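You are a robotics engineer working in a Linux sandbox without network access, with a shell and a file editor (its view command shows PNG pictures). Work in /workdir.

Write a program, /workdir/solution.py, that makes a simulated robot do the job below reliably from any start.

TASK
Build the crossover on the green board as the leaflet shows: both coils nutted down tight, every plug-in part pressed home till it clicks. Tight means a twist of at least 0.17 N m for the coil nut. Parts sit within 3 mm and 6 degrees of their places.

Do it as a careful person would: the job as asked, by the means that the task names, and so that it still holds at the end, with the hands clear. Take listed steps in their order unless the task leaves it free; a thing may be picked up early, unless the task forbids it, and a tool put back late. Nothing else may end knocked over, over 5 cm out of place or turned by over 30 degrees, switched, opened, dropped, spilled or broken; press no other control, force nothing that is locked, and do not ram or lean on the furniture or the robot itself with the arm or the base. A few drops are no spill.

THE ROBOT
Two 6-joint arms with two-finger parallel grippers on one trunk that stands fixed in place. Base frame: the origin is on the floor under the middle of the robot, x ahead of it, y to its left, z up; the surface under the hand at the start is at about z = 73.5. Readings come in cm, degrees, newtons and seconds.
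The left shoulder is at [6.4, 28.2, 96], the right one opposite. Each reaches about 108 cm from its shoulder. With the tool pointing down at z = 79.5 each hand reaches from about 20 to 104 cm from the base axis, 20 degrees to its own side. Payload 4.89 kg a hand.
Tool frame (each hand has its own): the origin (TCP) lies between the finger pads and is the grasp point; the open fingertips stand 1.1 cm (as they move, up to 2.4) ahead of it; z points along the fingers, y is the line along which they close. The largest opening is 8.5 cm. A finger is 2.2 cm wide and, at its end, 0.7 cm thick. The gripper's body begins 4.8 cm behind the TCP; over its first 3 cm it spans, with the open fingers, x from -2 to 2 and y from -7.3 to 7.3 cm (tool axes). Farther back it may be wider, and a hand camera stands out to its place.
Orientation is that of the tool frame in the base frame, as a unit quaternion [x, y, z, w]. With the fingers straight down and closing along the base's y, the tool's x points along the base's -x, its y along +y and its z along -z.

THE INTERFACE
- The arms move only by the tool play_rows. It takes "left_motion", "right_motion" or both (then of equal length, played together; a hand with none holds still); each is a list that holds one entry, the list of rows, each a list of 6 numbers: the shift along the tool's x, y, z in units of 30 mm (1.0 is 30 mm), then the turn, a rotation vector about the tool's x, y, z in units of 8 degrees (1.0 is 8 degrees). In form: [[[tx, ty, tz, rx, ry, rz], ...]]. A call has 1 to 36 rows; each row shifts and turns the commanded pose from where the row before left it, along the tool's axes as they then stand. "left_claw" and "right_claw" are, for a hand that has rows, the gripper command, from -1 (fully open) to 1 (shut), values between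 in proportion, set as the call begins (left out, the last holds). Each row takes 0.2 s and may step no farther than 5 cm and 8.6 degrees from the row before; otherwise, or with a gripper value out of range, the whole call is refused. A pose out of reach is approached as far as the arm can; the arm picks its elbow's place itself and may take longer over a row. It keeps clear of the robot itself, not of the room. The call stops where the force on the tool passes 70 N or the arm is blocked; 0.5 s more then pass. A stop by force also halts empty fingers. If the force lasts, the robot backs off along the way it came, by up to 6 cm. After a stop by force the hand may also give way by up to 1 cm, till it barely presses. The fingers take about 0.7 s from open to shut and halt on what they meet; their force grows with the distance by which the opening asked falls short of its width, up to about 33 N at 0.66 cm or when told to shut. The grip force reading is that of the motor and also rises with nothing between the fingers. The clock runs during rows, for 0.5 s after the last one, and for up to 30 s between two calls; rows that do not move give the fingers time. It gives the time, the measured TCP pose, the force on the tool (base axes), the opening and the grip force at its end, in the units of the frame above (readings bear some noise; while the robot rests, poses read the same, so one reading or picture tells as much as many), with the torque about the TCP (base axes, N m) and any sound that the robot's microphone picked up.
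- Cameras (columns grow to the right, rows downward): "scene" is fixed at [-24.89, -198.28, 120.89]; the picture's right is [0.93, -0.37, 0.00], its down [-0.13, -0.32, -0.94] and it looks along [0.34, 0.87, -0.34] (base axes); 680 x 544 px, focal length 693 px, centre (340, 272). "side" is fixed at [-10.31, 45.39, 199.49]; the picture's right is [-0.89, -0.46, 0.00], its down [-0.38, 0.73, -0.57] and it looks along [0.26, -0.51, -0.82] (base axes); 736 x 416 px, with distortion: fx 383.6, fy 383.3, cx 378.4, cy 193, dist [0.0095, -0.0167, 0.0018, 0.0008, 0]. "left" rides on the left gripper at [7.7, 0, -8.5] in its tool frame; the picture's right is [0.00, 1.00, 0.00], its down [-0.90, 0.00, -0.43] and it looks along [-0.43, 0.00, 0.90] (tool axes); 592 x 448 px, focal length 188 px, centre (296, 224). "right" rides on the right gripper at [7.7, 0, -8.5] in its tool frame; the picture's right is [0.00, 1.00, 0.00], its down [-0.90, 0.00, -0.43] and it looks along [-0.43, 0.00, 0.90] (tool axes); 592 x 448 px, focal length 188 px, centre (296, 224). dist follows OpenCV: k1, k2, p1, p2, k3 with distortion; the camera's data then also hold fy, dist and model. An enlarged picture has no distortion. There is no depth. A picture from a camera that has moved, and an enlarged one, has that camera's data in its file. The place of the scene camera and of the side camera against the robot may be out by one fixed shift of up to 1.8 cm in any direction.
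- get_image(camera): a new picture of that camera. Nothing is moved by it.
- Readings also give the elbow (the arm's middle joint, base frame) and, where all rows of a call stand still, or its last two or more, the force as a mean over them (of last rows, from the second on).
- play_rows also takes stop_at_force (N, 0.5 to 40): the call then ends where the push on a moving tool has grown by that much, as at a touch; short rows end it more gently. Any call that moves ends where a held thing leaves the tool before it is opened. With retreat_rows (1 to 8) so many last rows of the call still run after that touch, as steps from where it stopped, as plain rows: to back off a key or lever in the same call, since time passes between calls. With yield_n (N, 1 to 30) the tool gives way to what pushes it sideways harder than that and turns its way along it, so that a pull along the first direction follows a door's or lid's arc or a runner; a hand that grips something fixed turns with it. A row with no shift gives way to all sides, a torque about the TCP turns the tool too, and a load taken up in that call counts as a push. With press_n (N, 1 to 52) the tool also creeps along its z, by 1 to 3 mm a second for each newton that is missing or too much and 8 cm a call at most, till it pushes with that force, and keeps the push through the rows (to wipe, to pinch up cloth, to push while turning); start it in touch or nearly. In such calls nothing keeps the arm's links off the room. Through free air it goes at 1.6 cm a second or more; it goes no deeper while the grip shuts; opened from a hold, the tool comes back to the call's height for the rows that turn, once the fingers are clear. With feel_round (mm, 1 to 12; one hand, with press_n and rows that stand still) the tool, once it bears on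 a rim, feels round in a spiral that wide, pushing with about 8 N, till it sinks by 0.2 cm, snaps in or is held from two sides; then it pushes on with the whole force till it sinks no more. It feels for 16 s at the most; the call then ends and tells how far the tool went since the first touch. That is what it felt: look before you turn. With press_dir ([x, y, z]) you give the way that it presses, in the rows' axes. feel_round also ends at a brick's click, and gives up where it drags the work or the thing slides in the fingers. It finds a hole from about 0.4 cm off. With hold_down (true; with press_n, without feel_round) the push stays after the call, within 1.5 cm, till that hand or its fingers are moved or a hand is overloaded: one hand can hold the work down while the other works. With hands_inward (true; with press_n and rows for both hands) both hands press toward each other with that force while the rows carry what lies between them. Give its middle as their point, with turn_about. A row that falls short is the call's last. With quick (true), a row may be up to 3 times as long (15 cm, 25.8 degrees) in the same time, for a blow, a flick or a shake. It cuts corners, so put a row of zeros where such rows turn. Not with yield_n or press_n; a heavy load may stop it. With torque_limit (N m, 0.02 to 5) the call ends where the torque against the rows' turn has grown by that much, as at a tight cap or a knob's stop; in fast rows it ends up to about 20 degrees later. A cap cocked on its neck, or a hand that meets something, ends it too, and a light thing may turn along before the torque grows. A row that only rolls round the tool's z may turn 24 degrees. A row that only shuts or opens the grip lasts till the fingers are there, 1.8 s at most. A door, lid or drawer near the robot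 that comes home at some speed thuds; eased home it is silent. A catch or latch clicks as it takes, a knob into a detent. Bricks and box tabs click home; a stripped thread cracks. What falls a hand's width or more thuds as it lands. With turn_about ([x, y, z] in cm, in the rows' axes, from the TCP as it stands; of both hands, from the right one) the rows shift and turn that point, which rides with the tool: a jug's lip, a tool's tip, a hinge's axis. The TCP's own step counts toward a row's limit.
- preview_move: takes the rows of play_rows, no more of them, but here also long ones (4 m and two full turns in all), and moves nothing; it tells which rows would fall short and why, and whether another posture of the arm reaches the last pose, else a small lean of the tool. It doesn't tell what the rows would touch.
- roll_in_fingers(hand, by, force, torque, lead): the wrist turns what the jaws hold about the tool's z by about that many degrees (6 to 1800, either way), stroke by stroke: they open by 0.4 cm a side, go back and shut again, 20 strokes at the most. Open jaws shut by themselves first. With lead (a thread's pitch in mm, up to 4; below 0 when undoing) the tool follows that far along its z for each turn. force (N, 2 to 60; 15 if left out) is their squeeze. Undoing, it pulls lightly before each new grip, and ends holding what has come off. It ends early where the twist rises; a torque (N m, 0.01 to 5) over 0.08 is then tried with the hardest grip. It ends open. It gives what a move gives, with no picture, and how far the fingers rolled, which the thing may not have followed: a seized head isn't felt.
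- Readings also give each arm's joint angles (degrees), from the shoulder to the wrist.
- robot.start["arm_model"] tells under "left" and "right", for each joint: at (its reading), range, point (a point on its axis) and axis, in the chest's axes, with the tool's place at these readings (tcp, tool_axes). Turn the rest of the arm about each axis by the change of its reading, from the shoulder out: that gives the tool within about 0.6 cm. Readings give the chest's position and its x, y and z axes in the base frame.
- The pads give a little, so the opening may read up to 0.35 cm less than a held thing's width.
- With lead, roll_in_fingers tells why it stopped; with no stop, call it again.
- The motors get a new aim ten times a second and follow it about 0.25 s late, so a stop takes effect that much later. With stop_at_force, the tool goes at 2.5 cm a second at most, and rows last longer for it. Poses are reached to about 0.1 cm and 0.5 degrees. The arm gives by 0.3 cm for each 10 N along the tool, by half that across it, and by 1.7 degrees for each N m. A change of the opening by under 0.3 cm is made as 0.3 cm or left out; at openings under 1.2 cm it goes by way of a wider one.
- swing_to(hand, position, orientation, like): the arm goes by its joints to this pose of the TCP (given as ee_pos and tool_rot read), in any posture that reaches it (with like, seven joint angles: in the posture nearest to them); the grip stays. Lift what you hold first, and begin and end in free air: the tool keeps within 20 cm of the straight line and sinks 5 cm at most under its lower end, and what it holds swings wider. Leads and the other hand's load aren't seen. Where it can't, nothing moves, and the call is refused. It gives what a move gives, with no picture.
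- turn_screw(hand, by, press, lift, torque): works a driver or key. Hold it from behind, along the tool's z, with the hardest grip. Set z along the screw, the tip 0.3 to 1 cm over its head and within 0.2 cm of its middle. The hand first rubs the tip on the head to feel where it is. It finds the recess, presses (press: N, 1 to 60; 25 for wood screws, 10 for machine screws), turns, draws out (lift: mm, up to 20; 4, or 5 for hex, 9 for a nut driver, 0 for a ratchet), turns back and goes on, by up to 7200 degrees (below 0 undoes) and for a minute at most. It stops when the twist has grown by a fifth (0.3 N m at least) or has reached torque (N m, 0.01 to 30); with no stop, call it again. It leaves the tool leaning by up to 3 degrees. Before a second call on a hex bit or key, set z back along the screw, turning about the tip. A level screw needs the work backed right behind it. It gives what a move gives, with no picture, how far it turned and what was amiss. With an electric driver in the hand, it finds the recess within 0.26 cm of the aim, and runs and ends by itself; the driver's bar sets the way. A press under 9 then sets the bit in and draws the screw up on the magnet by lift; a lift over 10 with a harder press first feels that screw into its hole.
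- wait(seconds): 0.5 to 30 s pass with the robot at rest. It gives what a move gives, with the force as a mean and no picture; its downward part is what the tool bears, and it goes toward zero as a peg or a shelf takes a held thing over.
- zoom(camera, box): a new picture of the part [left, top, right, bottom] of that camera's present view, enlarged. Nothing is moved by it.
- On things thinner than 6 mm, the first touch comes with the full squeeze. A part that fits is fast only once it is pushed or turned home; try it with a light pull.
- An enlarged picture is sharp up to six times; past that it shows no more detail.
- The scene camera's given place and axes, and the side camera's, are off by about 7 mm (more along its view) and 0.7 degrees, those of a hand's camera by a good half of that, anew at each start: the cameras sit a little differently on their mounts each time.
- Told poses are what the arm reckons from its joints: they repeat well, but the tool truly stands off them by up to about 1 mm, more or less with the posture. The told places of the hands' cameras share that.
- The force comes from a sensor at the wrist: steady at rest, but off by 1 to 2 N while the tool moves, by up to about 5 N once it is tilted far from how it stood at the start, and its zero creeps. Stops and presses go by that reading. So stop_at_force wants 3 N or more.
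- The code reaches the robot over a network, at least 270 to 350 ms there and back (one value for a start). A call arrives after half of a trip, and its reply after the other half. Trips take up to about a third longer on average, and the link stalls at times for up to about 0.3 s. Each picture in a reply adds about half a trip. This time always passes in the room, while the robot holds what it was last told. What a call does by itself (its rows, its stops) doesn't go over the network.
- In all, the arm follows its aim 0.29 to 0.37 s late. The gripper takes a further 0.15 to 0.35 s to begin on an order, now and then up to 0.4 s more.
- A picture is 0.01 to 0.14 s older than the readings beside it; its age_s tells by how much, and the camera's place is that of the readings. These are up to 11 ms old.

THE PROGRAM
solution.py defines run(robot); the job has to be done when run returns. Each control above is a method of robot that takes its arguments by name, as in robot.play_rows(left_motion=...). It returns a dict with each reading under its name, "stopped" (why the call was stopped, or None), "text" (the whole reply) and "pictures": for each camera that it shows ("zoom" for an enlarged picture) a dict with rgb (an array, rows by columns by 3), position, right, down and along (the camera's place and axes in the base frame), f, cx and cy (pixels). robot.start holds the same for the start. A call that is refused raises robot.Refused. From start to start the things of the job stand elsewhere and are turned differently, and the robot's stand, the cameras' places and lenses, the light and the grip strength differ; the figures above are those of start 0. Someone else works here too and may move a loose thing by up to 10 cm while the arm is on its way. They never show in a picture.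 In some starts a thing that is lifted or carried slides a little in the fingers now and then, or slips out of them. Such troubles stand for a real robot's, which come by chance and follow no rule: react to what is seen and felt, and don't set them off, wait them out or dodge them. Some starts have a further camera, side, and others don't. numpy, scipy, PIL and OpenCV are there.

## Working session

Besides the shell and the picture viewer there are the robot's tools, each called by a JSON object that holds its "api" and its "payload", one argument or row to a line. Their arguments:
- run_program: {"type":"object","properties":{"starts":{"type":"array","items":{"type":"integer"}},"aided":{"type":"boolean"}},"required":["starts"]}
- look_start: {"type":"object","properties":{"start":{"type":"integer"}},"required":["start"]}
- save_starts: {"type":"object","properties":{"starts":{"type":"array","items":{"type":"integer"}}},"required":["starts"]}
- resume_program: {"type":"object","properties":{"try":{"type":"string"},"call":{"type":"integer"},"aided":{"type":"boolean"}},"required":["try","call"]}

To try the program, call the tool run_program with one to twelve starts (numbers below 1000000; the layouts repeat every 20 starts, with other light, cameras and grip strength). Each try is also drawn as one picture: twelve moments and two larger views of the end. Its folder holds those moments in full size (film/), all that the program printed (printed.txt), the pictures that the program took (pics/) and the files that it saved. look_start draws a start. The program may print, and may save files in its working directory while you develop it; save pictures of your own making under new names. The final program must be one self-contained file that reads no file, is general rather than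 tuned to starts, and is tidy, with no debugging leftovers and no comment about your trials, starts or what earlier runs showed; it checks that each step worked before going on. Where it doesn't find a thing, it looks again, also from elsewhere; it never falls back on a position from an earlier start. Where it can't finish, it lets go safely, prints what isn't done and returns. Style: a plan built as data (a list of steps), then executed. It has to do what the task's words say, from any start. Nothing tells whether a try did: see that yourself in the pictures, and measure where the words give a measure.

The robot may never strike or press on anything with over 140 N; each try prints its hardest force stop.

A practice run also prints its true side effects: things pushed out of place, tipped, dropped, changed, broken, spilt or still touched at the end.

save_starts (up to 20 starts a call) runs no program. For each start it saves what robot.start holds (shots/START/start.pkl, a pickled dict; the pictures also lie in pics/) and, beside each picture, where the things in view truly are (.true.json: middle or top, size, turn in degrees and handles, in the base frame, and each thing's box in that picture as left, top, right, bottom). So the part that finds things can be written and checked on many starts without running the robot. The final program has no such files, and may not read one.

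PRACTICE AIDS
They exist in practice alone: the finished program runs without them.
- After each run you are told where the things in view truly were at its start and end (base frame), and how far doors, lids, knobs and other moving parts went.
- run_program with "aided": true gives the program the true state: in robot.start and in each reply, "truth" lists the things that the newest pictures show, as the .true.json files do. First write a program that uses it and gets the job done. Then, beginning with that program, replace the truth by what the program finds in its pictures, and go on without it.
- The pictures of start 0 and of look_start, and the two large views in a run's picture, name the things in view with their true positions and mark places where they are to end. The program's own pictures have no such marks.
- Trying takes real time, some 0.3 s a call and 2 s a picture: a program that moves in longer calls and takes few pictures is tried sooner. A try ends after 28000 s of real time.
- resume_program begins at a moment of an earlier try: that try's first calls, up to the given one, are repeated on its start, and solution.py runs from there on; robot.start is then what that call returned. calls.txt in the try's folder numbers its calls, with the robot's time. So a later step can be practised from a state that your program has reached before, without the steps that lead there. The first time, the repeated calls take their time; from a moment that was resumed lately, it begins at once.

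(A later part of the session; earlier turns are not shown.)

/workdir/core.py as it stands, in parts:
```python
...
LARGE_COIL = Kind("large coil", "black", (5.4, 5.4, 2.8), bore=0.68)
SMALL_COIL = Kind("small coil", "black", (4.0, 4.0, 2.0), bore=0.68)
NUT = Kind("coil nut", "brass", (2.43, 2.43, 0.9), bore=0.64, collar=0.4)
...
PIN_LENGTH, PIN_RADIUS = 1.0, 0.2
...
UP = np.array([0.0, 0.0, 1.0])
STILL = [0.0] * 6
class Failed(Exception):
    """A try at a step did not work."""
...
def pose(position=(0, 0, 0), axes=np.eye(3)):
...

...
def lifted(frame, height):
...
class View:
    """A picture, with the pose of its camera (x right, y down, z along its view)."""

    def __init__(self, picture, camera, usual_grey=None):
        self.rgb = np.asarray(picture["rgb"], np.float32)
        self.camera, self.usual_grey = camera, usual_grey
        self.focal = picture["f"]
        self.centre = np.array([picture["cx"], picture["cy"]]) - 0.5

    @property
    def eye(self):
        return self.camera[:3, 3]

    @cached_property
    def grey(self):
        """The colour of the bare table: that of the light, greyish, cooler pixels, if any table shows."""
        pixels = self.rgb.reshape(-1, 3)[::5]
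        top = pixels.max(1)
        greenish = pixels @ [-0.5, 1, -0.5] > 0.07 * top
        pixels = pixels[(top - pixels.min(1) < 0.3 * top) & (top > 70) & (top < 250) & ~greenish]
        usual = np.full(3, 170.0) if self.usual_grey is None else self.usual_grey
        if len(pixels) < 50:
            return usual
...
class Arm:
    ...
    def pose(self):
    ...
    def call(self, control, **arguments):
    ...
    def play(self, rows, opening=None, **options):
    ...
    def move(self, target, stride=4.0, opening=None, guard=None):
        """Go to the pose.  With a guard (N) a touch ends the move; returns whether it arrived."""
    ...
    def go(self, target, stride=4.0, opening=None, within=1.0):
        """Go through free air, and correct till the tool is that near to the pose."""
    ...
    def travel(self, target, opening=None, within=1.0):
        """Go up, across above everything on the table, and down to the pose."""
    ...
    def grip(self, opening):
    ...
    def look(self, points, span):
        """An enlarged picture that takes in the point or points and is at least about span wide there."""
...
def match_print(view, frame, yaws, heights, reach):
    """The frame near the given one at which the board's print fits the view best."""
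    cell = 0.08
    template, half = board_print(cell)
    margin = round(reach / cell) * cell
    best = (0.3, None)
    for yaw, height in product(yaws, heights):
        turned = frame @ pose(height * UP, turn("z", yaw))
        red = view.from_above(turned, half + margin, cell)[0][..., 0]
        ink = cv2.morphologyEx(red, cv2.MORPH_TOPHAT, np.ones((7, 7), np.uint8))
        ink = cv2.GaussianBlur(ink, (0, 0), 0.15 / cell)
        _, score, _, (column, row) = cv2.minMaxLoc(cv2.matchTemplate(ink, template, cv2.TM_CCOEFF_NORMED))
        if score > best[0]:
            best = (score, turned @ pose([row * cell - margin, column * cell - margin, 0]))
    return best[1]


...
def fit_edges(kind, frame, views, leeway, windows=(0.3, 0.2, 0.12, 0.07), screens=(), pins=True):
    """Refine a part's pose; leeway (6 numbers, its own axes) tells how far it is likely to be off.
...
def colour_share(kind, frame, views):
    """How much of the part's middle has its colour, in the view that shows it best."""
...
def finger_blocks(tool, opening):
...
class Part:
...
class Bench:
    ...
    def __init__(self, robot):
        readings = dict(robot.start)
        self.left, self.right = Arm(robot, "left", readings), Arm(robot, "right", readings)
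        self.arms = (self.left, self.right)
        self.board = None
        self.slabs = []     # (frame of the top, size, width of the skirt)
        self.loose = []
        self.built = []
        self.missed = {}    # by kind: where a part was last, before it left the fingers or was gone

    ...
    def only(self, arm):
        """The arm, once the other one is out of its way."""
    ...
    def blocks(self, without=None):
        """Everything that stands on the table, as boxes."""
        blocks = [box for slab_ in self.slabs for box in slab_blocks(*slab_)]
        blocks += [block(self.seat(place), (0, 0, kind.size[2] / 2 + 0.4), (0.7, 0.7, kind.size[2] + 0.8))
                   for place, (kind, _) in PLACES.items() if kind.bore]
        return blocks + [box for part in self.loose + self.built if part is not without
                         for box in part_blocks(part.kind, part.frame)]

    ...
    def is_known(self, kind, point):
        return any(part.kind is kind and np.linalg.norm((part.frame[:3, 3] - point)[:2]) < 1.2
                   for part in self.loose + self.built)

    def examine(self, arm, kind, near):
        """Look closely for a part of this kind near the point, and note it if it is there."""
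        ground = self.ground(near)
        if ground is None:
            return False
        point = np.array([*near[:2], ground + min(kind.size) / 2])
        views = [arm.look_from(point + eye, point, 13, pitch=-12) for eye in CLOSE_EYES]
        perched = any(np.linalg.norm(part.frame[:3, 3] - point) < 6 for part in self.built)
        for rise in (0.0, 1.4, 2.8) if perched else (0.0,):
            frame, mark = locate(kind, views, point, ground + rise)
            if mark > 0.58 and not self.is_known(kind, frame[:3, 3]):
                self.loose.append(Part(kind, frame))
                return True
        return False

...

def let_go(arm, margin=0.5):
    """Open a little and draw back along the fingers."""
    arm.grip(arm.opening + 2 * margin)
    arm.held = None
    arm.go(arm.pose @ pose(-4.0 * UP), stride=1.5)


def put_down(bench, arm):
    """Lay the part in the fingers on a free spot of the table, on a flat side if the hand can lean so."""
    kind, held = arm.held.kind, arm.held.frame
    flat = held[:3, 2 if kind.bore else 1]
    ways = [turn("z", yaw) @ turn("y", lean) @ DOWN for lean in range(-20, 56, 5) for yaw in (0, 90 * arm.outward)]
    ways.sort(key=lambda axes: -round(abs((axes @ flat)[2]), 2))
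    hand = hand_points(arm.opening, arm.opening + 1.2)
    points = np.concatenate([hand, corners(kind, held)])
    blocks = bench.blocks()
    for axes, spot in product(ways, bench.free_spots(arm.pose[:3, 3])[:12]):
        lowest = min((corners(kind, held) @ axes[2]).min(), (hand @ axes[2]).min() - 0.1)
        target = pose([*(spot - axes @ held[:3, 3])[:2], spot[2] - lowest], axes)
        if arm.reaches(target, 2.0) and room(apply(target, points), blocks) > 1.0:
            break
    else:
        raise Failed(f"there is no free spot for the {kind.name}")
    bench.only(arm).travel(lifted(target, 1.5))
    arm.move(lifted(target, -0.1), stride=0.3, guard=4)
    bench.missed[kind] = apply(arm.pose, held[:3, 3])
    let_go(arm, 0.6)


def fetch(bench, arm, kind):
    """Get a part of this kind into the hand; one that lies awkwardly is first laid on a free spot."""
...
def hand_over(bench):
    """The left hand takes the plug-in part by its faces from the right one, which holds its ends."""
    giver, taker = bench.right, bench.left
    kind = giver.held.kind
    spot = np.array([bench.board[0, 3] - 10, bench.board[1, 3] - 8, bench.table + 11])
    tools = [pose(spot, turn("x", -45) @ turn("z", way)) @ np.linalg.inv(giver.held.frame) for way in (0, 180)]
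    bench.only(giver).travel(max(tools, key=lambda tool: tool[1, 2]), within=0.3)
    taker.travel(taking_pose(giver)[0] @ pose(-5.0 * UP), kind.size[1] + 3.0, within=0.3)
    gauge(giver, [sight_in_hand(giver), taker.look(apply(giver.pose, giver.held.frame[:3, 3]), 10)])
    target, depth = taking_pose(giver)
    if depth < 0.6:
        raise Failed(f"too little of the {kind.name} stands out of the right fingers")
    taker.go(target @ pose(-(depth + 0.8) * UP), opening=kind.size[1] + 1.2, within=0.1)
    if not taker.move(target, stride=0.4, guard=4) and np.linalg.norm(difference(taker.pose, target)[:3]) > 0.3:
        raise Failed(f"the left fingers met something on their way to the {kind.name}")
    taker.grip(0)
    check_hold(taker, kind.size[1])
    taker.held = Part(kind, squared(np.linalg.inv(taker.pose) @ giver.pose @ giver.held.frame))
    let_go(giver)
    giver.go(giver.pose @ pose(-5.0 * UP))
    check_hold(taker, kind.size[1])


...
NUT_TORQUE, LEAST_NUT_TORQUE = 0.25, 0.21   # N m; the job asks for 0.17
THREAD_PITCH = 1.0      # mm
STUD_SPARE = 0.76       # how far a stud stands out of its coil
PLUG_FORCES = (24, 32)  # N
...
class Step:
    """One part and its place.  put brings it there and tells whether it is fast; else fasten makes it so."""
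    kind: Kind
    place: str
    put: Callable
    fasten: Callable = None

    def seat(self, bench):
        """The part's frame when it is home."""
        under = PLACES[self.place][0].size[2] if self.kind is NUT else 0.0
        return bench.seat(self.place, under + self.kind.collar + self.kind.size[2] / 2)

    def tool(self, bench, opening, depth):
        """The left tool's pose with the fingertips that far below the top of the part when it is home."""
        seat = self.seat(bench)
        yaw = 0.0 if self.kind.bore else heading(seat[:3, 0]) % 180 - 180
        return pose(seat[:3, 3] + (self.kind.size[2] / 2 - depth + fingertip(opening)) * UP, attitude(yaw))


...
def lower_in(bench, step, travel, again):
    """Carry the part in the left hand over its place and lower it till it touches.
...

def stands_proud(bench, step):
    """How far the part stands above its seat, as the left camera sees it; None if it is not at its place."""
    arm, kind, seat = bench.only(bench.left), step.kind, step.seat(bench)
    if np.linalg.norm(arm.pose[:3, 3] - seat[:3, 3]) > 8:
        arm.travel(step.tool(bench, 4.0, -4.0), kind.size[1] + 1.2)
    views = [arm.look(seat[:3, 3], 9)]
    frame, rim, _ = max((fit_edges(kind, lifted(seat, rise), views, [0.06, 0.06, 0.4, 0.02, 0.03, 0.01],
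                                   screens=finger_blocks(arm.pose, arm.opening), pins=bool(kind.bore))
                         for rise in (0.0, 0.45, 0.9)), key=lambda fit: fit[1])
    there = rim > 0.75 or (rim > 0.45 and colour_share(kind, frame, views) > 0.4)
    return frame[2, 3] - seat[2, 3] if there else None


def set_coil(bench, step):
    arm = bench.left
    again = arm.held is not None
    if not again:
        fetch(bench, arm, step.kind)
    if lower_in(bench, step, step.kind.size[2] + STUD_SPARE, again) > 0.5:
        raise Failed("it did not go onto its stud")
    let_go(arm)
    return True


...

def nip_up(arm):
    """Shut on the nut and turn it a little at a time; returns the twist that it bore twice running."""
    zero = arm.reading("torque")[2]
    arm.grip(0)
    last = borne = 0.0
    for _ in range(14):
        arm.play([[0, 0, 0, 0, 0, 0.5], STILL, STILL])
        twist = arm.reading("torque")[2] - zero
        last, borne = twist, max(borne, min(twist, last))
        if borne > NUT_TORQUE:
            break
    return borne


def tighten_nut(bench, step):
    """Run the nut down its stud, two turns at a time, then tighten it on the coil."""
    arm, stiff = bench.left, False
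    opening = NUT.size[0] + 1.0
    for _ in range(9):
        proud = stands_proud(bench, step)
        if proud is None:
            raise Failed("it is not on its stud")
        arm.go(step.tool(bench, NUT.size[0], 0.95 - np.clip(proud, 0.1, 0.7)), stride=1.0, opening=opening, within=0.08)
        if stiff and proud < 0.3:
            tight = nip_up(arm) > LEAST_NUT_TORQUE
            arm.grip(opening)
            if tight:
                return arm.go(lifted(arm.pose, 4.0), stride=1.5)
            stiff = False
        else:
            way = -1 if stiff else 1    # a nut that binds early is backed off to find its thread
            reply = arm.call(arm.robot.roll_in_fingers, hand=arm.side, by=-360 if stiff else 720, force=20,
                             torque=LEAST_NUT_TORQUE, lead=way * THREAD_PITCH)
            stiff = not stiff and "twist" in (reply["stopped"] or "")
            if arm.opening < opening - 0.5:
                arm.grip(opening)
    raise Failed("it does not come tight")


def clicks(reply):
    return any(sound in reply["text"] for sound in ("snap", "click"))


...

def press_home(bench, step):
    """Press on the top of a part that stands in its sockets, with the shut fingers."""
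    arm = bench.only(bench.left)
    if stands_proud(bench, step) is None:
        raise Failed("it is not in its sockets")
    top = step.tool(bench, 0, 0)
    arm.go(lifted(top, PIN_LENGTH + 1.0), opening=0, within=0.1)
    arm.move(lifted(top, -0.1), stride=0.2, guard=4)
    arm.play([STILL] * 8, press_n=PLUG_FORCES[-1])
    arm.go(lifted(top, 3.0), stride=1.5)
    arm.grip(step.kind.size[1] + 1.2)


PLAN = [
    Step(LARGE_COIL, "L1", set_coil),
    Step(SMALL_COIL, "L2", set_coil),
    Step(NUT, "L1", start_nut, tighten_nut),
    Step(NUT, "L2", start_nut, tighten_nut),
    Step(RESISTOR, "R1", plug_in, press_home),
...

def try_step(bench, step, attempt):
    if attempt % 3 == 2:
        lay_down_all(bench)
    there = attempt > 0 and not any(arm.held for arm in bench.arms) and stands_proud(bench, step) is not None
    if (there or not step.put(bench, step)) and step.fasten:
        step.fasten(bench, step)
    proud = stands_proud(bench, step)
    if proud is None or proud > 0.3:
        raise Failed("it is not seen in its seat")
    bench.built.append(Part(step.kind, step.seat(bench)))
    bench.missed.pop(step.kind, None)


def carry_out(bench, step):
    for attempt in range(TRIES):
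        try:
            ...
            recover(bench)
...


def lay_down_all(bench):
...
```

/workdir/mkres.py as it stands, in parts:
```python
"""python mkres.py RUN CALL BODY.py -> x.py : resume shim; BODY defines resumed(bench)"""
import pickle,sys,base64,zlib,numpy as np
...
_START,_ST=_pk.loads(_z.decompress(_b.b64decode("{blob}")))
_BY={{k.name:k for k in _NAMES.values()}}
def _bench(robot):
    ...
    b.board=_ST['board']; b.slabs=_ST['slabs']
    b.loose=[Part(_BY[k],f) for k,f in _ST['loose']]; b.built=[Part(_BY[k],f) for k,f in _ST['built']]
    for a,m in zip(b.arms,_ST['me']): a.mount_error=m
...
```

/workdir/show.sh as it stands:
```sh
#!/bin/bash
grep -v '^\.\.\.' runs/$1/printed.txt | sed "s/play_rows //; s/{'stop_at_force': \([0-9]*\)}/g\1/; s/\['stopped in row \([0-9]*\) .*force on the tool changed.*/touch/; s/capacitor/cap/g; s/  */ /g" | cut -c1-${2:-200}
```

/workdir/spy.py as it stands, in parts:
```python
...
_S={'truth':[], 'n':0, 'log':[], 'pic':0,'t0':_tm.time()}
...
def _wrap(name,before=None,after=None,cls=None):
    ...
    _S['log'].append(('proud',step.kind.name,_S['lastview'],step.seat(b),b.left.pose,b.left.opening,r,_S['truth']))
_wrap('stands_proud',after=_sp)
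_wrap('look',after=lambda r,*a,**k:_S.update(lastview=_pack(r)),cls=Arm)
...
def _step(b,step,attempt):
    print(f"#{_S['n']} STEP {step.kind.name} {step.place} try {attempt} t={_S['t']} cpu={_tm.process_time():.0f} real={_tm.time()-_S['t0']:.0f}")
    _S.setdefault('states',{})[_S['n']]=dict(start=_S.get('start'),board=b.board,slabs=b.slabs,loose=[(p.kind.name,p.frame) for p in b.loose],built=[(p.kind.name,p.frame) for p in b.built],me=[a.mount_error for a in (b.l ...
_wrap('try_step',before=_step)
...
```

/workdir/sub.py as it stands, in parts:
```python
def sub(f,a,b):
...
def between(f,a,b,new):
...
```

```bash
cd /workdir && python - <<'E'
from sub import *
between('h_steps.py','def stands_proud','def nip_up','''def seen_proud(bench, step):
    """How far the part stands above its seat, as the left camera sees it; None if it is not made out."""
    arm, kind, seat = bench.only(bench.left), step.kind, step.seat(bench)
    if np.linalg.norm(arm.pose[:3, 3] - seat[:3, 3]) > 8:
        arm.travel(step.tool(bench, 4.0, -4.0), kind.size[1] + 1.2)
    views = [arm.look(seat[:3, 3], 9)]
    frame, rim, _ = max((fit_edges(kind, lifted(seat, rise), views, [0.06, 0.06, 0.4, 0.02, 0.03, 0.01],
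                                   screens=finger_blocks(arm.pose, arm.opening), pins=bool(kind.bore))
                         for rise in (0.0, 0.45, 0.9)), key=lambda fit: fit[1])
    there = rim > 0.5 and colour_share(kind, frame, views) > 0.4
    return frame[2, 3] - seat[2, 3] if there else None


def felt_proud(bench, step, force=None):
    """The same as the shut left fingers feel it, after pressing on the part with the force, if one is given."""
    arm = bench.only(bench.left)
    beside_stud = 1.3 if step.kind in (LARGE_COIL, SMALL_COIL) else 0.0
    top = step.tool(bench, 0, 0) @ pose([0, beside_stud, 0])
    arm.travel(lifted(top, PIN_LENGTH + 1.5), opening=0, within=0.1)
    touched = not arm.move(lifted(top, -0.5), stride=0.2, guard=4)
    if touched and force:
        arm.play([STILL] * 8, press_n=force)
    proud = arm.pose[2, 3] - top[2, 3]
    arm.go(lifted(top, 3.0), stride=1.5)
    if not touched:
        bench.missed[step.kind] = bench.built.pop(step).frame[:3, 3]
        raise Failed("it is not at its place")
    return proud


def leave(bench, step):
    """Open the left fingers a little on a part that stands at its place."""
    bench.built[step] = Part(step.kind, step.seat(bench))
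    bench.missed.pop(step.kind, None)
    release(bench.left)


def set_coil(bench, step):
    arm = bench.left
    again = arm.held is not None
    if not again:
        fetch(bench, arm, step.kind)
    if lower_in(bench, step, step.kind.size[2] + STUD_SPARE, again) > 0.5:
        raise Failed("it did not go onto its stud")
    leave(bench, step)
    draw_back(arm)
    return True


def start_nut(bench, step):
    arm = bench.left
    again = arm.held is not None
    if not again:
        fetch(bench, arm, NUT)
    if lower_in(bench, step, STUD_SPARE, again) > STUD_SPARE + 0.3:
        raise Failed("it did not go onto its stud")
    leave(bench, step)
    return False


''')
between('h_steps.py','def tighten_nut','def clicks','''def tighten_nut(bench, step):
    """Run the nut down its stud, two turns at a time, then tighten it on the coil."""
    arm, stiff = bench.left, False
    opening = NUT.size[0] + 1.0
    for _ in range(9):
        proud = seen_proud(bench, step)
        if proud is None:
            proud = felt_proud(bench, step)
        if abs(arm.opening - opening) > 0.5:
            arm.grip(opening)
        arm.go(step.tool(bench, NUT.size[0], 0.95 - np.clip(proud, 0.1, 0.7)), stride=1.0, opening=opening, within=0.08)
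        if stiff and proud < 0.3:
            tight = nip_up(arm) > LEAST_NUT_TORQUE
            arm.grip(opening)
            if tight:
                return draw_back(arm)
            stiff = False
        else:
            way = -1 if stiff else 1    # a nut that binds early is backed off to find its thread
            reply = arm.call(arm.robot.roll_in_fingers, hand=arm.side, by=-360 if stiff else 720, force=20,
                             torque=LEAST_NUT_TORQUE, lead=way * THREAD_PITCH)
            stiff = not stiff and "twist" in (reply["stopped"] or "")
            if arm.opening < opening - 0.5:
                arm.grip(opening)
    raise Failed("it does not come tight")


''')
sub('h_steps.py','''    let_go(arm)
    return home
''','''    leave(bench, step)
    draw_back(arm)
    return home
''')
between('h_steps.py','def press_home','PLAN = [','''def press_home(bench, step):
    if felt_proud(bench, step, PLUG_FORCES[-1] if step.kind.pitch else None) > 0.3:
        raise Failed("it does not go home")


''')
sub('h_steps.py','Step(LARGE_COIL, "L1", set_coil)','Step(LARGE_COIL, "L1", set_coil, press_home)')
sub('h_steps.py','Step(SMALL_COIL, "L2", set_coil)','Step(SMALL_COIL, "L2", set_coil, press_home)')
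sub('h_steps.py','    fasten: Callable = None','    fasten: Callable')
between('h_steps.py','def try_step','def carry_out','''def try_step(bench, step, attempt):
    if attempt % 3 == 2:
        lay_down_all(bench)
    if step not in bench.built and step.put(bench, step):
        proud = seen_proud(bench, step)
        if proud is not None and proud < 0.3:
            return
    step.fasten(bench, step)


''')
between('g_hands.py','def let_go','def put_down','''def release(arm, margin=0.5):
    arm.held = None
    arm.grip(arm.opening + 2 * margin)


def draw_back(arm, way=4.0):
    arm.go(arm.pose @ pose(-way * UP), stride=1.5)


''')
sub('g_hands.py','    let_go(arm, 0.6)\n','    release(arm, 0.6)\n    draw_back(arm)\n')
sub('g_hands.py','''    let_go(giver)
    giver.go(giver.pose @ pose(-5.0 * UP))
''','''    release(giver)
    draw_back(giver, 9.0)
''')
sub('f_bench.py','''        self.built = []
''','''        self.built = {}     # by step: the parts that stand at their places
''')
sub('f_bench.py','''    @property
    def table(self):''','''    @property
    def parts(self):
        return self.loose + list(self.built.values())

    @property
    def table(self):''')
sub('f_bench.py','for part in self.loose + self.built if part is not without','for part in self.parts if part is not without')
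sub('f_bench.py','''        return any(part.kind is kind and np.linalg.norm((part.frame[:3, 3] - point)[:2]) < 1.2
                   for part in self.loose + self.built)
''','''        return (any(part.kind is kind and np.linalg.norm((part.frame[:3, 3] - point)[:2]) < 1.2 for part in self.parts)
                or any(np.linalg.norm(part.frame[:3, 3] - point) < 1.3 for part in self.built.values()))
''')
sub('f_bench.py','< 6 for part in self.built)','< 6 for part in self.built.values())')
s=open('spy.py').read()
s=s.replace("_wrap('stands_proud',after=_sp)","_wrap('seen_proud',after=_sp)\n_wrap('felt_proud',after=lambda r,*a:print(f\"  #{_S['n']} felt {r:.2f}\"))")
s=s.replace("for p in b.built],","for p in b.built.values()],")
open('spy.py','w').write(s)
s=open('mkres.py').read()
s=s.replace("b.built=[Part(_BY[k],f) for k,f in _ST['built']]","b.built={{s:Part(_BY[k],f) for s,(k,f) in zip(PLAN,_ST['built'])}}")
s=s.replace("    return b\n","    for a,m in zip(b.arms,_ST.get('ug',[None,None])): a.usual_grey=m\n    return b\n")
open('mkres.py','w').write(s)
s=open('spy.py').read()
s=s.replace("me=[a.mount_error","ug=[a.usual_grey for a in b.arms],me=[a.mount_error")
open('spy.py','w').write(s)
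E
grep -n "let_go\|stands_proud\|\.built" src/*.py; ./mk.sh spy.py; python -c "import solution"; python -m pyflakes core.py 2>/dev/null; sed -n '/^def plug_in/,/^def press_home/p' src/h_steps.py
```

```text
src/f_bench.py:26:        self.built = {}     # by step: the parts that stand at their places
src/f_bench.py:42:        return self.loose + list(self.built.values())
src/f_bench.py:96:                or any(np.linalg.norm(part.frame[:3, 3] - point) < 1.3 for part in self.built.values()))
src/f_bench.py:105:        perched = any(np.linalg.norm(part.frame[:3, 3] - point) < 6 for part in self.built.values())
src/h_steps.py:86:        bench.missed[step.kind] = bench.built.pop(step).frame[:3, 3]
src/h_steps.py:93:    bench.built[step] = Part(step.kind, step.seat(bench))
src/h_steps.py:209:    if step not in bench.built and step.put(bench, step):
def plug_in(bench, step):
    arm = bench.left
    again = arm.held is not None
    if not again:
        if not bench.right.held:
            fetch(bench, bench.right, step.kind)
        hand_over(bench)
    left_to_go = lower_in(bench, step, PIN_LENGTH, again)
    touch = arm.pose[2, 3]
    home = clicks(arm.readings)
    if left_to_go > 0.7:
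        home = clicks(arm.play([STILL] * 8, press_n=PLUG_FORCES[0], feel_round=4))
        if not home and left_to_go - (touch - arm.pose[2, 3]) > 0.6:
            raise Failed("its pins did not find their sockets")
    home = home or any(clicks(arm.play([STILL] * 8, press_n=force)) for force in PLUG_FORCES)
    leave(bench, step)
    draw_back(arm)
    return home


def press_home(bench, step):
```

{"api": "run_program", "payload": {
  "starts": [6],
  "aided": true
}}

```text
start 6: the program ran to its end; ended at 1174 s after 450 calls; force stops 0; side effects: none; picture: runs/017_start6/film.png
truly, at the start (base frame, cm): large copper coil middle [62.3, 15.2, 74.9], turned -140.0 degrees; small copper coil middle [46.9, 36.0, 74.5], turned 132.0 degrees; large capacitor middle [41.4, -17.4, 74.8], turned 68.0 degrees; medium capacitor middle [38.5, -45.5, 74.4], turned -96.0 degrees; small capacitor middle [64.4, -29.7, 74.2], turned -134.0 degrees; power resistor middle [42.4, -0.6, 74.1], turned -95.0 degrees; power resistor middle [66.1, -50.6, 74.1], turned -60.0 degrees; link plug middle [34.7, -11.8, 74.1], turned 26.0 degrees; link plug middle [63.9, -21.1, 74.1], turned -140.0 degrees; coil nut middle [48.5, 17.9, 74.1], turned 34.0 degrees; coil nut middle [37.0, 0.7, 74.1], turned 174.0 degrees; diffuser chart middle [81.1, 13.0, 86.8], turned 90.0 degrees; leaflet middle [81.8, -31.2, 86.8], turned -93.0 degrees; walnut diffuser block middle [99.5, -33.5, 80.5], turned 92.0 degrees; control knob middle [58.5, 43.5, 74.3], turned -90.0 degrees; control knob middle [52.5, 43.5, 74.3], turned -90.0 degrees
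truly, at the end (base frame, cm): large copper coil middle [55.7, 1.3, 76.5], turned -139.0 degrees; small copper coil middle [56.0, -18.0, 76.1], turned 133.0 degrees; large capacitor middle [56.7, -5.8, 76.2], turned 90.0 degrees; medium capacitor middle [56.7, -11.8, 76.0], turned 90.0 degrees; small capacitor middle [48.5, -17.8, 75.8], turned 90.0 degrees; power resistor middle [51.9, -4.6, 75.6], turned 90.0 degrees; power resistor middle [51.9, -11.4, 75.6], turned 90.0 degrees; link plug middle [47.5, -8.0, 75.8], turned 90.0 degrees; link plug middle [47.9, 2.0, 75.8], turned 90.0 degrees; coil nut middle [55.7, 1.3, 78.5], turned 1.0 degrees; coil nut middle [55.9, -18.0, 77.7], turned 140.0 degrees; bass port middle [45.0, 46.0, 75.7], turned -90.0 degrees; small tweeter middle [45.0, 54.0, 74.7], turned -90.0 degrees; full range driver middle [53.0, 51.5, 75.1], turned -90.0 degrees; control knob middle [52.5, 43.5, 74.3], turned -90.0 degrees; small tweeter middle [45.0, 61.0, 74.7], turned -90.0 degrees
.01  0.01  2.45] before err [-0.06 -0.09 -0.07] yaw -0 tilt 0/0 | fit err [-0.05 -0.07 -0.03] yaw -0 tilt 0/0
   #381 play_rows left {'stop_at_force': 4.5} [56.7, -5.81, 79.99] F [1.3, -1.9, -0.8] w 2.42 ['stopped in row 8 (left hand): the force on the tool changed by as much']
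  #381 lower_in left 0.78
   #382 play_rows left {'press_n': 24, 'feel_round': 4} [56.64, -5.86, 79.14] F [0.2, -2.1, 1.4] w 2.42 ['the left tool went since the first touch: [-0.04, -0.04, -0.12]', 'heard: snap', 'stopped in row 8 (left hand): it sank and bears again, or is held from']
  #385 proud -0.01 err [ 0.03 -0.02  0.02] yaw -0 tilt 0/0
#385 STEP link plug J1 try 0 t=1030.8 cpu=58 real=1218
  #385 pick right link plug [ 63.65 -20.73  74.08] w 2.4 open 3.6 yaw/lean -50.0 [-1.  1.  0.]
  #396 hand_over
  #401 in hand right views 2 rim 0.92 at [1.27 0.04 2.07] before err [ 0.01  0.06 -0.04] yaw -0 tilt 45/45 | fit err [ 0.05  0.02 -0.01] yaw -0 tilt 44/45
  #410 in hand left views 1 rim 0.79 at [0.03 0.03 2.52] before err [-0.02 -0.11 -0.04] yaw -0 tilt 0/1 | fit err [ 0.   -0.06 -0.02] yaw -0 tilt 1/1
   #412 play_rows left {'stop_at_force': 4.5} [47.97, 1.95, 79.63] F [0.3, -2.8, 0.2] w 1.29 ['stopped in row 7 (left hand): the force on the tool changed by as much']
  #412 lower_in left 0.77
   #413 play_rows left {'press_n': 24, 'feel_round': 4} [47.89, 1.79, 78.8] F [0.3, -0.9, 2.0] w 1.33 ['the left tool went since the first touch: [-0.03, -0.14, -0.12]', 'heard: snap', 'stopped in row 8 (left hand): it sank and bears again, or is held from']
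  #416 proud -0.02 err [ 0.04 -0.    0.02] yaw -0 tilt 0/0
#416 STEP link plug J2 try 0 t=1099.3 cpu=58 real=1319
  #416 pick right link plug [ 34.97 -12.19  74.07] w 2.4 open 3.6 yaw/lean -64.0 [-1. -1.  0.]
  #426 hand_over
  #431 in hand right views 2 rim 0.75 at [-1.18 -0.01  2.13] before err [ 0.02  0.03 -0.05] yaw -0 tilt 45/46 | fit err [ 0.04 -0.12 -0.04] yaw 0 tilt 46/46
  #440 in hand left views 1 rim 0.79 at [-0.01  0.03  2.44] before err [-0.01 -0.06 -0.1 ] yaw -0 tilt 0/0 | fit err [ 0.02 -0.06 -0.03] yaw -0 tilt 2/0
   #444 play_rows left {'stop_at_force': 4.5} [47.51, -8.01, 79.02] F [0.0, -2.1, 0.0] w 1.29 ['stopped in row 10 (left hand): the force on the tool changed by as muc']
  #444 lower_in left 0.19
   #445 play_rows left {'press_n': 24} [47.48, -8.06, 78.72] F [-6.9, 2.5, 23.1] w 1.29 ['heard: snap']
  #448 proud 0.03 err [ 0.03 -0.    0.02] yaw -0 tilt 0/0
All done.
calls 450 pics 111 real 1421 11:45:58 12:09:39
```

```bash
cd /workdir && cp core.py good1.py && ./show.sh 017_start6 150 | grep -v "roll_in\|proud 0\.[246]" | head -120
```

```text
 cal [14, 14, 14, 13, 11, 12, 13, 14] [ 0.1 0.53 -0.92] [ 0.04 -0.14 -0.15] [52.53 -8.01 75.12] -0.08 0.58
 cal [14, 14, 14, 13, 12, 12, 13, 14] [ 0.19 0.34 -0.45] [-0.51 -0.15 -0.25] [52.57 -7.96 75.05] 0.15 0.61
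 #40 search ['link plug', 'link plug', 'large cap', 'medium cap', 'small cap', 'resistor', 'resistor', 'coil nut', 'coil nut', 'small coil', 'large co
 #48 locate medium cap [ 38.05 -45.46 74.36] mark 0.82 err [ 0.05 -0.01 -0.05] yaw 1 tilt 90/90
 #54 locate resistor [ 65.75 -50.81 74.03] mark 0.77 err [ 0.08 0.04 -0.06] yaw 0 tilt 91/90
 #60 locate small cap [ 64.06 -29.35 74.17] mark 0.79 err [ 0.01 0. -0.03] yaw -0 tilt 90/90
 #68 locate link plug [ 34.97 -12.19 74.07] mark 0.83 err [ 0.05 0.06 -0.04] yaw -0 tilt 89/90
 #74 locate large cap [ 41.93 -17.56 74.85] mark 0.87 err [ 0.07 0.03 -0.02] yaw 0 tilt 82/82
 #80 locate link plug [ 63.65 -20.73 74.08] mark 0.82 err [ 0.07 -0.02 -0.02] yaw -0 tilt 90/90
 #89 locate resistor [41.93 -0.61 74.19] mark 0.81 err [ 0.03 -0.06 0.1 ] yaw -0 tilt 91/90
 #95 locate large coil [62.31 15.2 74.91] mark 0.92 err [ 0.01 -0. 0.01] yaw 0 tilt 1/0
 #101 locate coil nut [37.02 0.7 74.36] mark 0.92 err [ 0.02 -0. 0.06] yaw 0 tilt 0/0
 #107 locate coil nut [48.51 17.85 74.4 ] mark 0.95 err [ 0.01 -0.05 0.1 ] yaw 0 tilt 1/0
 #115 locate small coil [46.93 35.93 74.53] mark 0.92 err [ 0.03 -0.07 0.03] yaw 0 tilt 0/0
#115 STEP large coil L1 try 0 t=218.6 cpu=54 real=263
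 #115 pick left large coil [62.31 15.2 74.91] w 5.4 open 6.6 yaw/lean -0.0 [ 1. -0. 0.]
 #126 in hand left views 1 rim 0.80 at [ 0.01 -0.02 0.99] before err [0.05 0. 0.05] yaw 0 tilt 0/1 | fit err [ 0.05 -0.02 0.01] yaw 0 tilt 1/1
 #128 lower_in left 0.01
 #131 proud -0.01 err [ 0.04 -0.02 0.02] yaw 0 tilt 0/0
#131 STEP small coil L2 try 0 t=247.8 cpu=54 real=299
 #131 pick left small coil [46.93 35.93 74.53] w 4.0 open 5.2 yaw/lean -0.0 [ 0. -0. 0.]
 #143 in hand left views 1 rim 0.87 at [-0. -0.01 1.51] before err [-0.02 -0.01 0.04] yaw 0 tilt 0/1 | fit err [ 0. -0.02 -0.02] yaw 0 tilt 1/1
 #145 left {'stop_at_force': 4.5} [56.0, -17.99, 77.59] F [0.4, -0.3, 0.9] w 3.86 touch
 #145 lower_in left 0.02
 #148 proud 0.12 err [-0.08 -0.02 0.02] yaw 0 tilt 0/0
#148 STEP coil nut L1 try 0 t=279.5 cpu=54 real=344
 #148 pick left coil nut [48.51 17.85 74.4 ] w 2.43 open 3.6 yaw/lean -0.0 [ 0. -1. 0.]
 #160 in hand left views 1 rim 0.92 at [-0.07 -0.01 1.74] before err [ 0. 0. -0.] yaw 0 tilt 0/1 | fit err [ 0.02 -0. 0.03] yaw 0 tilt 0/1
 #162 left {'stop_at_force': 4.5} [55.7, 1.3, 81.17] F [0.2, -0.8, 1.0] w 2.42 touch
 #162 lower_in left 0.63
 #167 proud 0.52 err [ 0.04 -0.02 -0.33] yaw 0 tilt 0/0
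 #176 proud 0.07 err [ 0.04 -0.02 0.07] yaw 0 tilt 0/0
 #180 proud 0.05 err [ 0.04 -0.02 0.07] yaw 0 tilt 0/0
 #188 nip_up 0.38 yaw -23
#190 STEP coil nut L2 try 0 t=486.6 cpu=55 real=587
 #190 pick left coil nut [37.02 0.7 74.36] w 2.43 open 3.6 yaw/lean 0.0 [-0. -0. 0.]
 #202 in hand left views 1 rim 0.92 at [ 0.03 -0.05 1.76] before err [ 0.02 -0.01 0.01] yaw 0 tilt 0/0 | fit err [-0.01 -0.07 0.08] yaw 0 tilt 0/0
 #204 left {'stop_at_force': 4.5} [55.9, -17.96, 80.38] F [0.7, -0.7, 1.6] w 2.5 touch
 #204 lower_in left 0.58
 #216 proud 0.04 err [ 0.02 -0.02 0.07] yaw 0 tilt 0/0
 #219 proud 0.05 err [ 0.02 -0.02 0.07] yaw 0 tilt 0/0
 #226 nip_up 0.32 yaw -19
#228 STEP resistor R1 try 0 t=692.5 cpu=56 real=824
 #228 pick right resistor [41.93 -0.61 74.19] w 5.2 open 6.4 yaw/lean -5.0 [ 0. -1. 0.]
 #238 hand_over
 #243 in hand right views 2 rim 0.89 at [0.37 0.02 1.72] before err [-0. -0.16 -0.04] yaw -0 tilt 45/44 | fit err [ 0.02 -0.05 -0.07] yaw -0 tilt 42/4
 #252 in hand left views 1 rim 0.80 at [0.1 0.03 1.97] before err [ 0.02 -0.07 -0.06] yaw -0 tilt 0/1 | fit err [ 0.05 -0.04 -0.05] yaw -0 tilt 1/1
 #255 left {'stop_at_force': 4.5} [51.92, -4.67, 78.2] F [-0.4, -2.1, 1.8] w 1.33 touch
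 #255 lower_in left 0.10
 #256 left {'press_n': 24} [51.89, -4.71, 78.05] F [-5.1, 2.2, 24.2] w 1.29 ['heard: snap']
 #259 proud 0.19 err [ 0.03 -0.01 0.02] yaw -0 tilt 0/0
#259 STEP resistor R2 try 0 t=759.7 cpu=56 real=910
 #259 pick right resistor [ 65.75 -50.81 74.03] w 5.2 open 6.4 yaw/lean 30.0 [ 0. -1. 0.]
 #269 hand_over
 #274 in hand right views 2 rim 0.91 at [0.68 0.02 1.71] before err [-0.03 -0.02 -0.12] yaw 0 tilt 45/44 | fit err [-0. -0.06 -0.06] yaw 0 tilt 43/44
 #283 in hand left views 1 rim 0.82 at [0.04 0.06 1.92] before err [-0.08 -0.06 -0.02] yaw -0 tilt 0/1 | fit err [-0.02 0.01 0.08] yaw -1 tilt 1/1
 #285 left {'stop_at_force': 4.5} [51.91, -11.44, 78.25] F [-0.3, -1.3, 1.5] w 1.29 touch
 #285 lower_in left 0.11
 #286 left {'press_n': 24} [51.88, -11.42, 78.09] F [-6.9, 3.4, 22.9] w 1.29 ['heard: snap']
 #290 proud 0.12 err [ 0.02 -0.01 0.02] yaw -0 tilt 0/0
#290 STEP small cap C3 try 0 t=826.1 cpu=57 real=993
 #290 pick right small cap [ 64.06 -29.35 74.17] w 3.0 open 4.2 yaw/lean -44.0 [-1. 1. 0.]
 #300 hand_over
 #305 in hand right views 2 rim 0.86 at [1.24 0.01 2. ] before err [ 0.03 0.02 -0.04] yaw 2 tilt 45/45 | fit err [0.04 0.02 0.01] yaw 2 tilt 44/45
 #314 in hand left views 1 rim 0.76 at [0.05 0.02 2.63] before err [-0.01 -0.01 -0.07] yaw -0 tilt 0/1 | fit err [ 0.01 0.01 -0.04] yaw -0 tilt 1/1
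 #316 left {'stop_at_force': 4.5} [48.51, -17.86, 79.0] F [0.9, -1.6, 1.2] w 1.48 touch
 #316 lower_in left 0.07
 #317 left {'press_n': 24} [48.5, -17.86, 78.88] F [-5.8, 4.2, 22.6] w 1.48 ['heard: snap']
 #321 proud 0.01 err [ 0.02 -0.01 -0.03] yaw -0 tilt 0/0
#321 STEP medium cap C2 try 0 t=890.8 cpu=57 real=1068
 #321 pick right medium cap [ 38.05 -45.46 74.36] w 3.6 open 4.8 yaw/lean -5.0 [ 1. 0. -0.]
 #331 hand_over
 #336 in hand right views 2 rim 0.88 at [1.14 0.02 1.72] before err [ 0.04 -0.07 -0.02] yaw -0 tilt 45/46 | fit err [ 0.06 -0.06 0.07] yaw 0 tilt 46/4
 #345 in hand left views 1 rim 0.78 at [0.03 0.02 2.27] before err [-0.01 -0.11 -0.01] yaw -0 tilt 0/0 | fit err [ 0.01 -0.07 -0.02] yaw -0 tilt 2/0
 #350 left {'stop_at_force': 4.5} [56.7, -11.84, 78.88] F [0.0, -1.8, 0.3] w 1.79 touch
 #350 lower_in left 0.15
 #351 left {'press_n': 24} [56.67, -11.89, 78.73] F [-4.1, 3.4, 23.2] w 1.79 ['heard: snap']
 #355 proud -0.02 err [ 0.02 -0.02 -0.03] yaw -0 tilt 0/0
#355 STEP large cap C1 try 0 t=960.4 cpu=58 real=1141
 #355 pick right large cap [ 41.93 -17.56 74.85] w 4.6 open 5.8 yaw/lean -22.0 [-2. -8. 0.]
 #365 hand_over
 #370 in hand right views 2 rim 0.73 at [-1.17 -0.04 1.37] before err [ 0.06 0.08 -0.06] yaw 0 tilt 45/46 | fit err [ 0.1 -0.03 -0.04] yaw -0 tilt 45/
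 #379 in hand left views 1 rim 0.81 at [-0.01 0.01 2.45] before err [-0.06 -0.09 -0.07] yaw -0 tilt 0/0 | fit err [-0.05 -0.07 -0.03] yaw -0 tilt 0/0
 #381 left {'stop_at_force': 4.5} [56.7, -5.81, 79.99] F [1.3, -1.9, -0.8] w 2.42 touch
 #381 lower_in left 0.78
 #382 left {'press_n': 24, 'feel_round': 4} [56.64, -5.86, 79.14] F [0.2, -2.1, 1.4] w 2.42 ['the left tool went since the first touch: [-0.04, -0.04,
 #385 proud -0.01 err [ 0.03 -0.02 0.02] yaw -0 tilt 0/0
#385 STEP link plug J1 try 0 t=1030.8 cpu=58 real=1218
 #385 pick right link plug [ 63.65 -20.73 74.08] w 2.4 open 3.6 yaw/lean -50.0 [-1. 1. 0.]
 #396 hand_over
 #401 in hand right views 2 rim 0.92 at [1.27 0.04 2.07] before err [ 0.01 0.06 -0.04] yaw -0 tilt 45/45 | fit err [ 0.05 0.02 -0.01] yaw -0 tilt 44/4
 #410 in hand left views 1 rim 0.79 at [0.03 0.03 2.52] before err [-0.02 -0.11 -0.04] yaw -0 tilt 0/1 | fit err [ 0. -0.06 -0.02] yaw -0 tilt 1/1
 #412 left {'stop_at_force': 4.5} [47.97, 1.95, 79.63] F [0.3, -2.8, 0.2] w 1.29 touch
 #412 lower_in left 0.77
 #413 left {'press_n': 24, 'feel_round': 4} [47.89, 1.79, 78.8] F [0.3, -0.9, 2.0] w 1.33 ['the left tool went since the first touch: [-0.03, -0.14, -
 #416 proud -0.02 err [ 0.04 -0. 0.02] yaw -0 tilt 0/0
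#416 STEP link plug J2 try 0 t=1099.3 cpu=58 real=1319
 #416 pick right link plug [ 34.97 -12.19 74.07] w 2.4 open 3.6 yaw/lean -64.0 [-1. -1. 0.]
 #426 hand_over
 #431 in hand right views 2 rim 0.75 at [-1.18 -0.01 2.13] before err [ 0.02 0.03 -0.05] yaw -0 tilt 45/46 | fit err [ 0.04 -0.12 -0.04] yaw 0 tilt 46
 #440 in hand left views 1 rim 0.79 at [-0.01 0.03 2.44] before err [-0.01 -0.06 -0.1 ] yaw -0 tilt 0/0 | fit err [ 0.02 -0.06 -0.03] yaw -0 tilt 2/0
 #444 left {'stop_at_force': 4.5} [47.51, -8.01, 79.02] F [0.0, -2.1, 0.0] w 1.29 touch
 #444 lower_in left 0.19
 #445 left {'press_n': 24} [47.48, -8.06, 78.72] F [-6.9, 2.5, 23.1] w 1.29 ['heard: snap']
 #448 proud 0.03 err [ 0.03 -0. 0.02] yaw -0 tilt 0/0
All done.
calls 450 pics 111 real 1421 11:45:58 12:09:39
```

View /workdir/runs/017_start6/film.png

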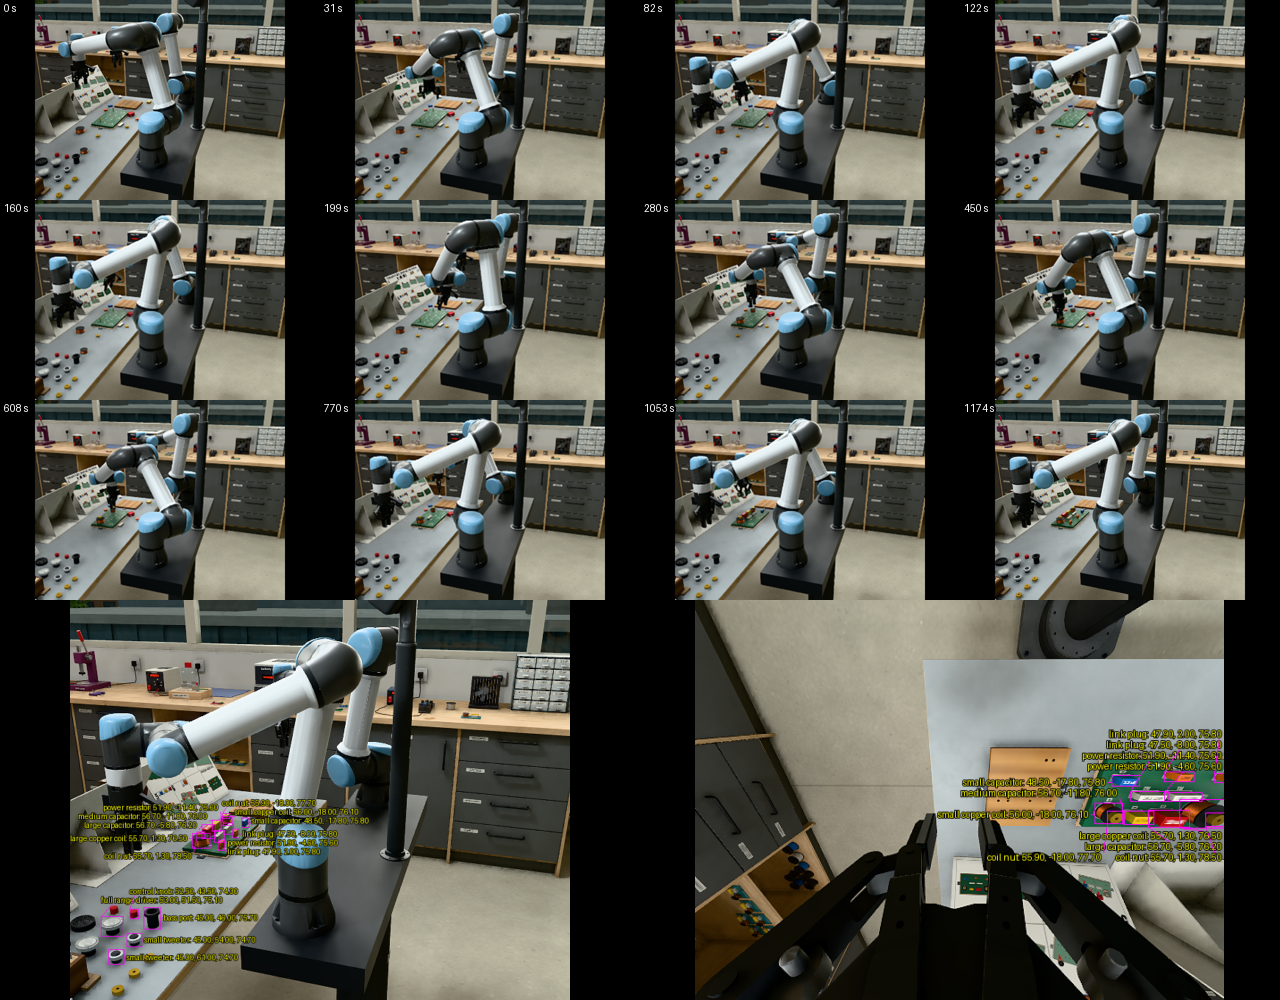

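```bash
cd /workdir && ls runs/002_start0/pics | head -30; ls v
```

```text
000_left.json
000_left.png
000_right.json
000_right.png
000_scene.json
000_scene.png
000_side.json
000_side.png
002_right.json
002_right.png
003_zoom.json
003_zoom.png
004_zoom.json
004_zoom.png
005_zoom.json
005_zoom.png
006_zoom.json
006_zoom.png
007_zoom.json
007_zoom.png
009_zoom.json
009_zoom.png
010_zoom.json
010_zoom.png
a.png
```

```bash
cd /workdir && python - <<'E'
import cv2,numpy as np
ims=[cv2.imread(f'runs/002_start0/pics/{n}_zoom.png') for n in ('003','004','005','006','007','009')]
print([i.shape for i in ims])
ims=[cv2.resize(i,(592,448)) for i in ims]
cv2.imwrite('v/a.png',np.vstack([np.hstack(ims[:3]),np.hstack(ims[3:])]))
E
```

```text
[(448, 592, 3), (448, 592, 3), (448, 592, 3), (448, 592, 3), (448, 592, 3), (416, 736, 3)]
```

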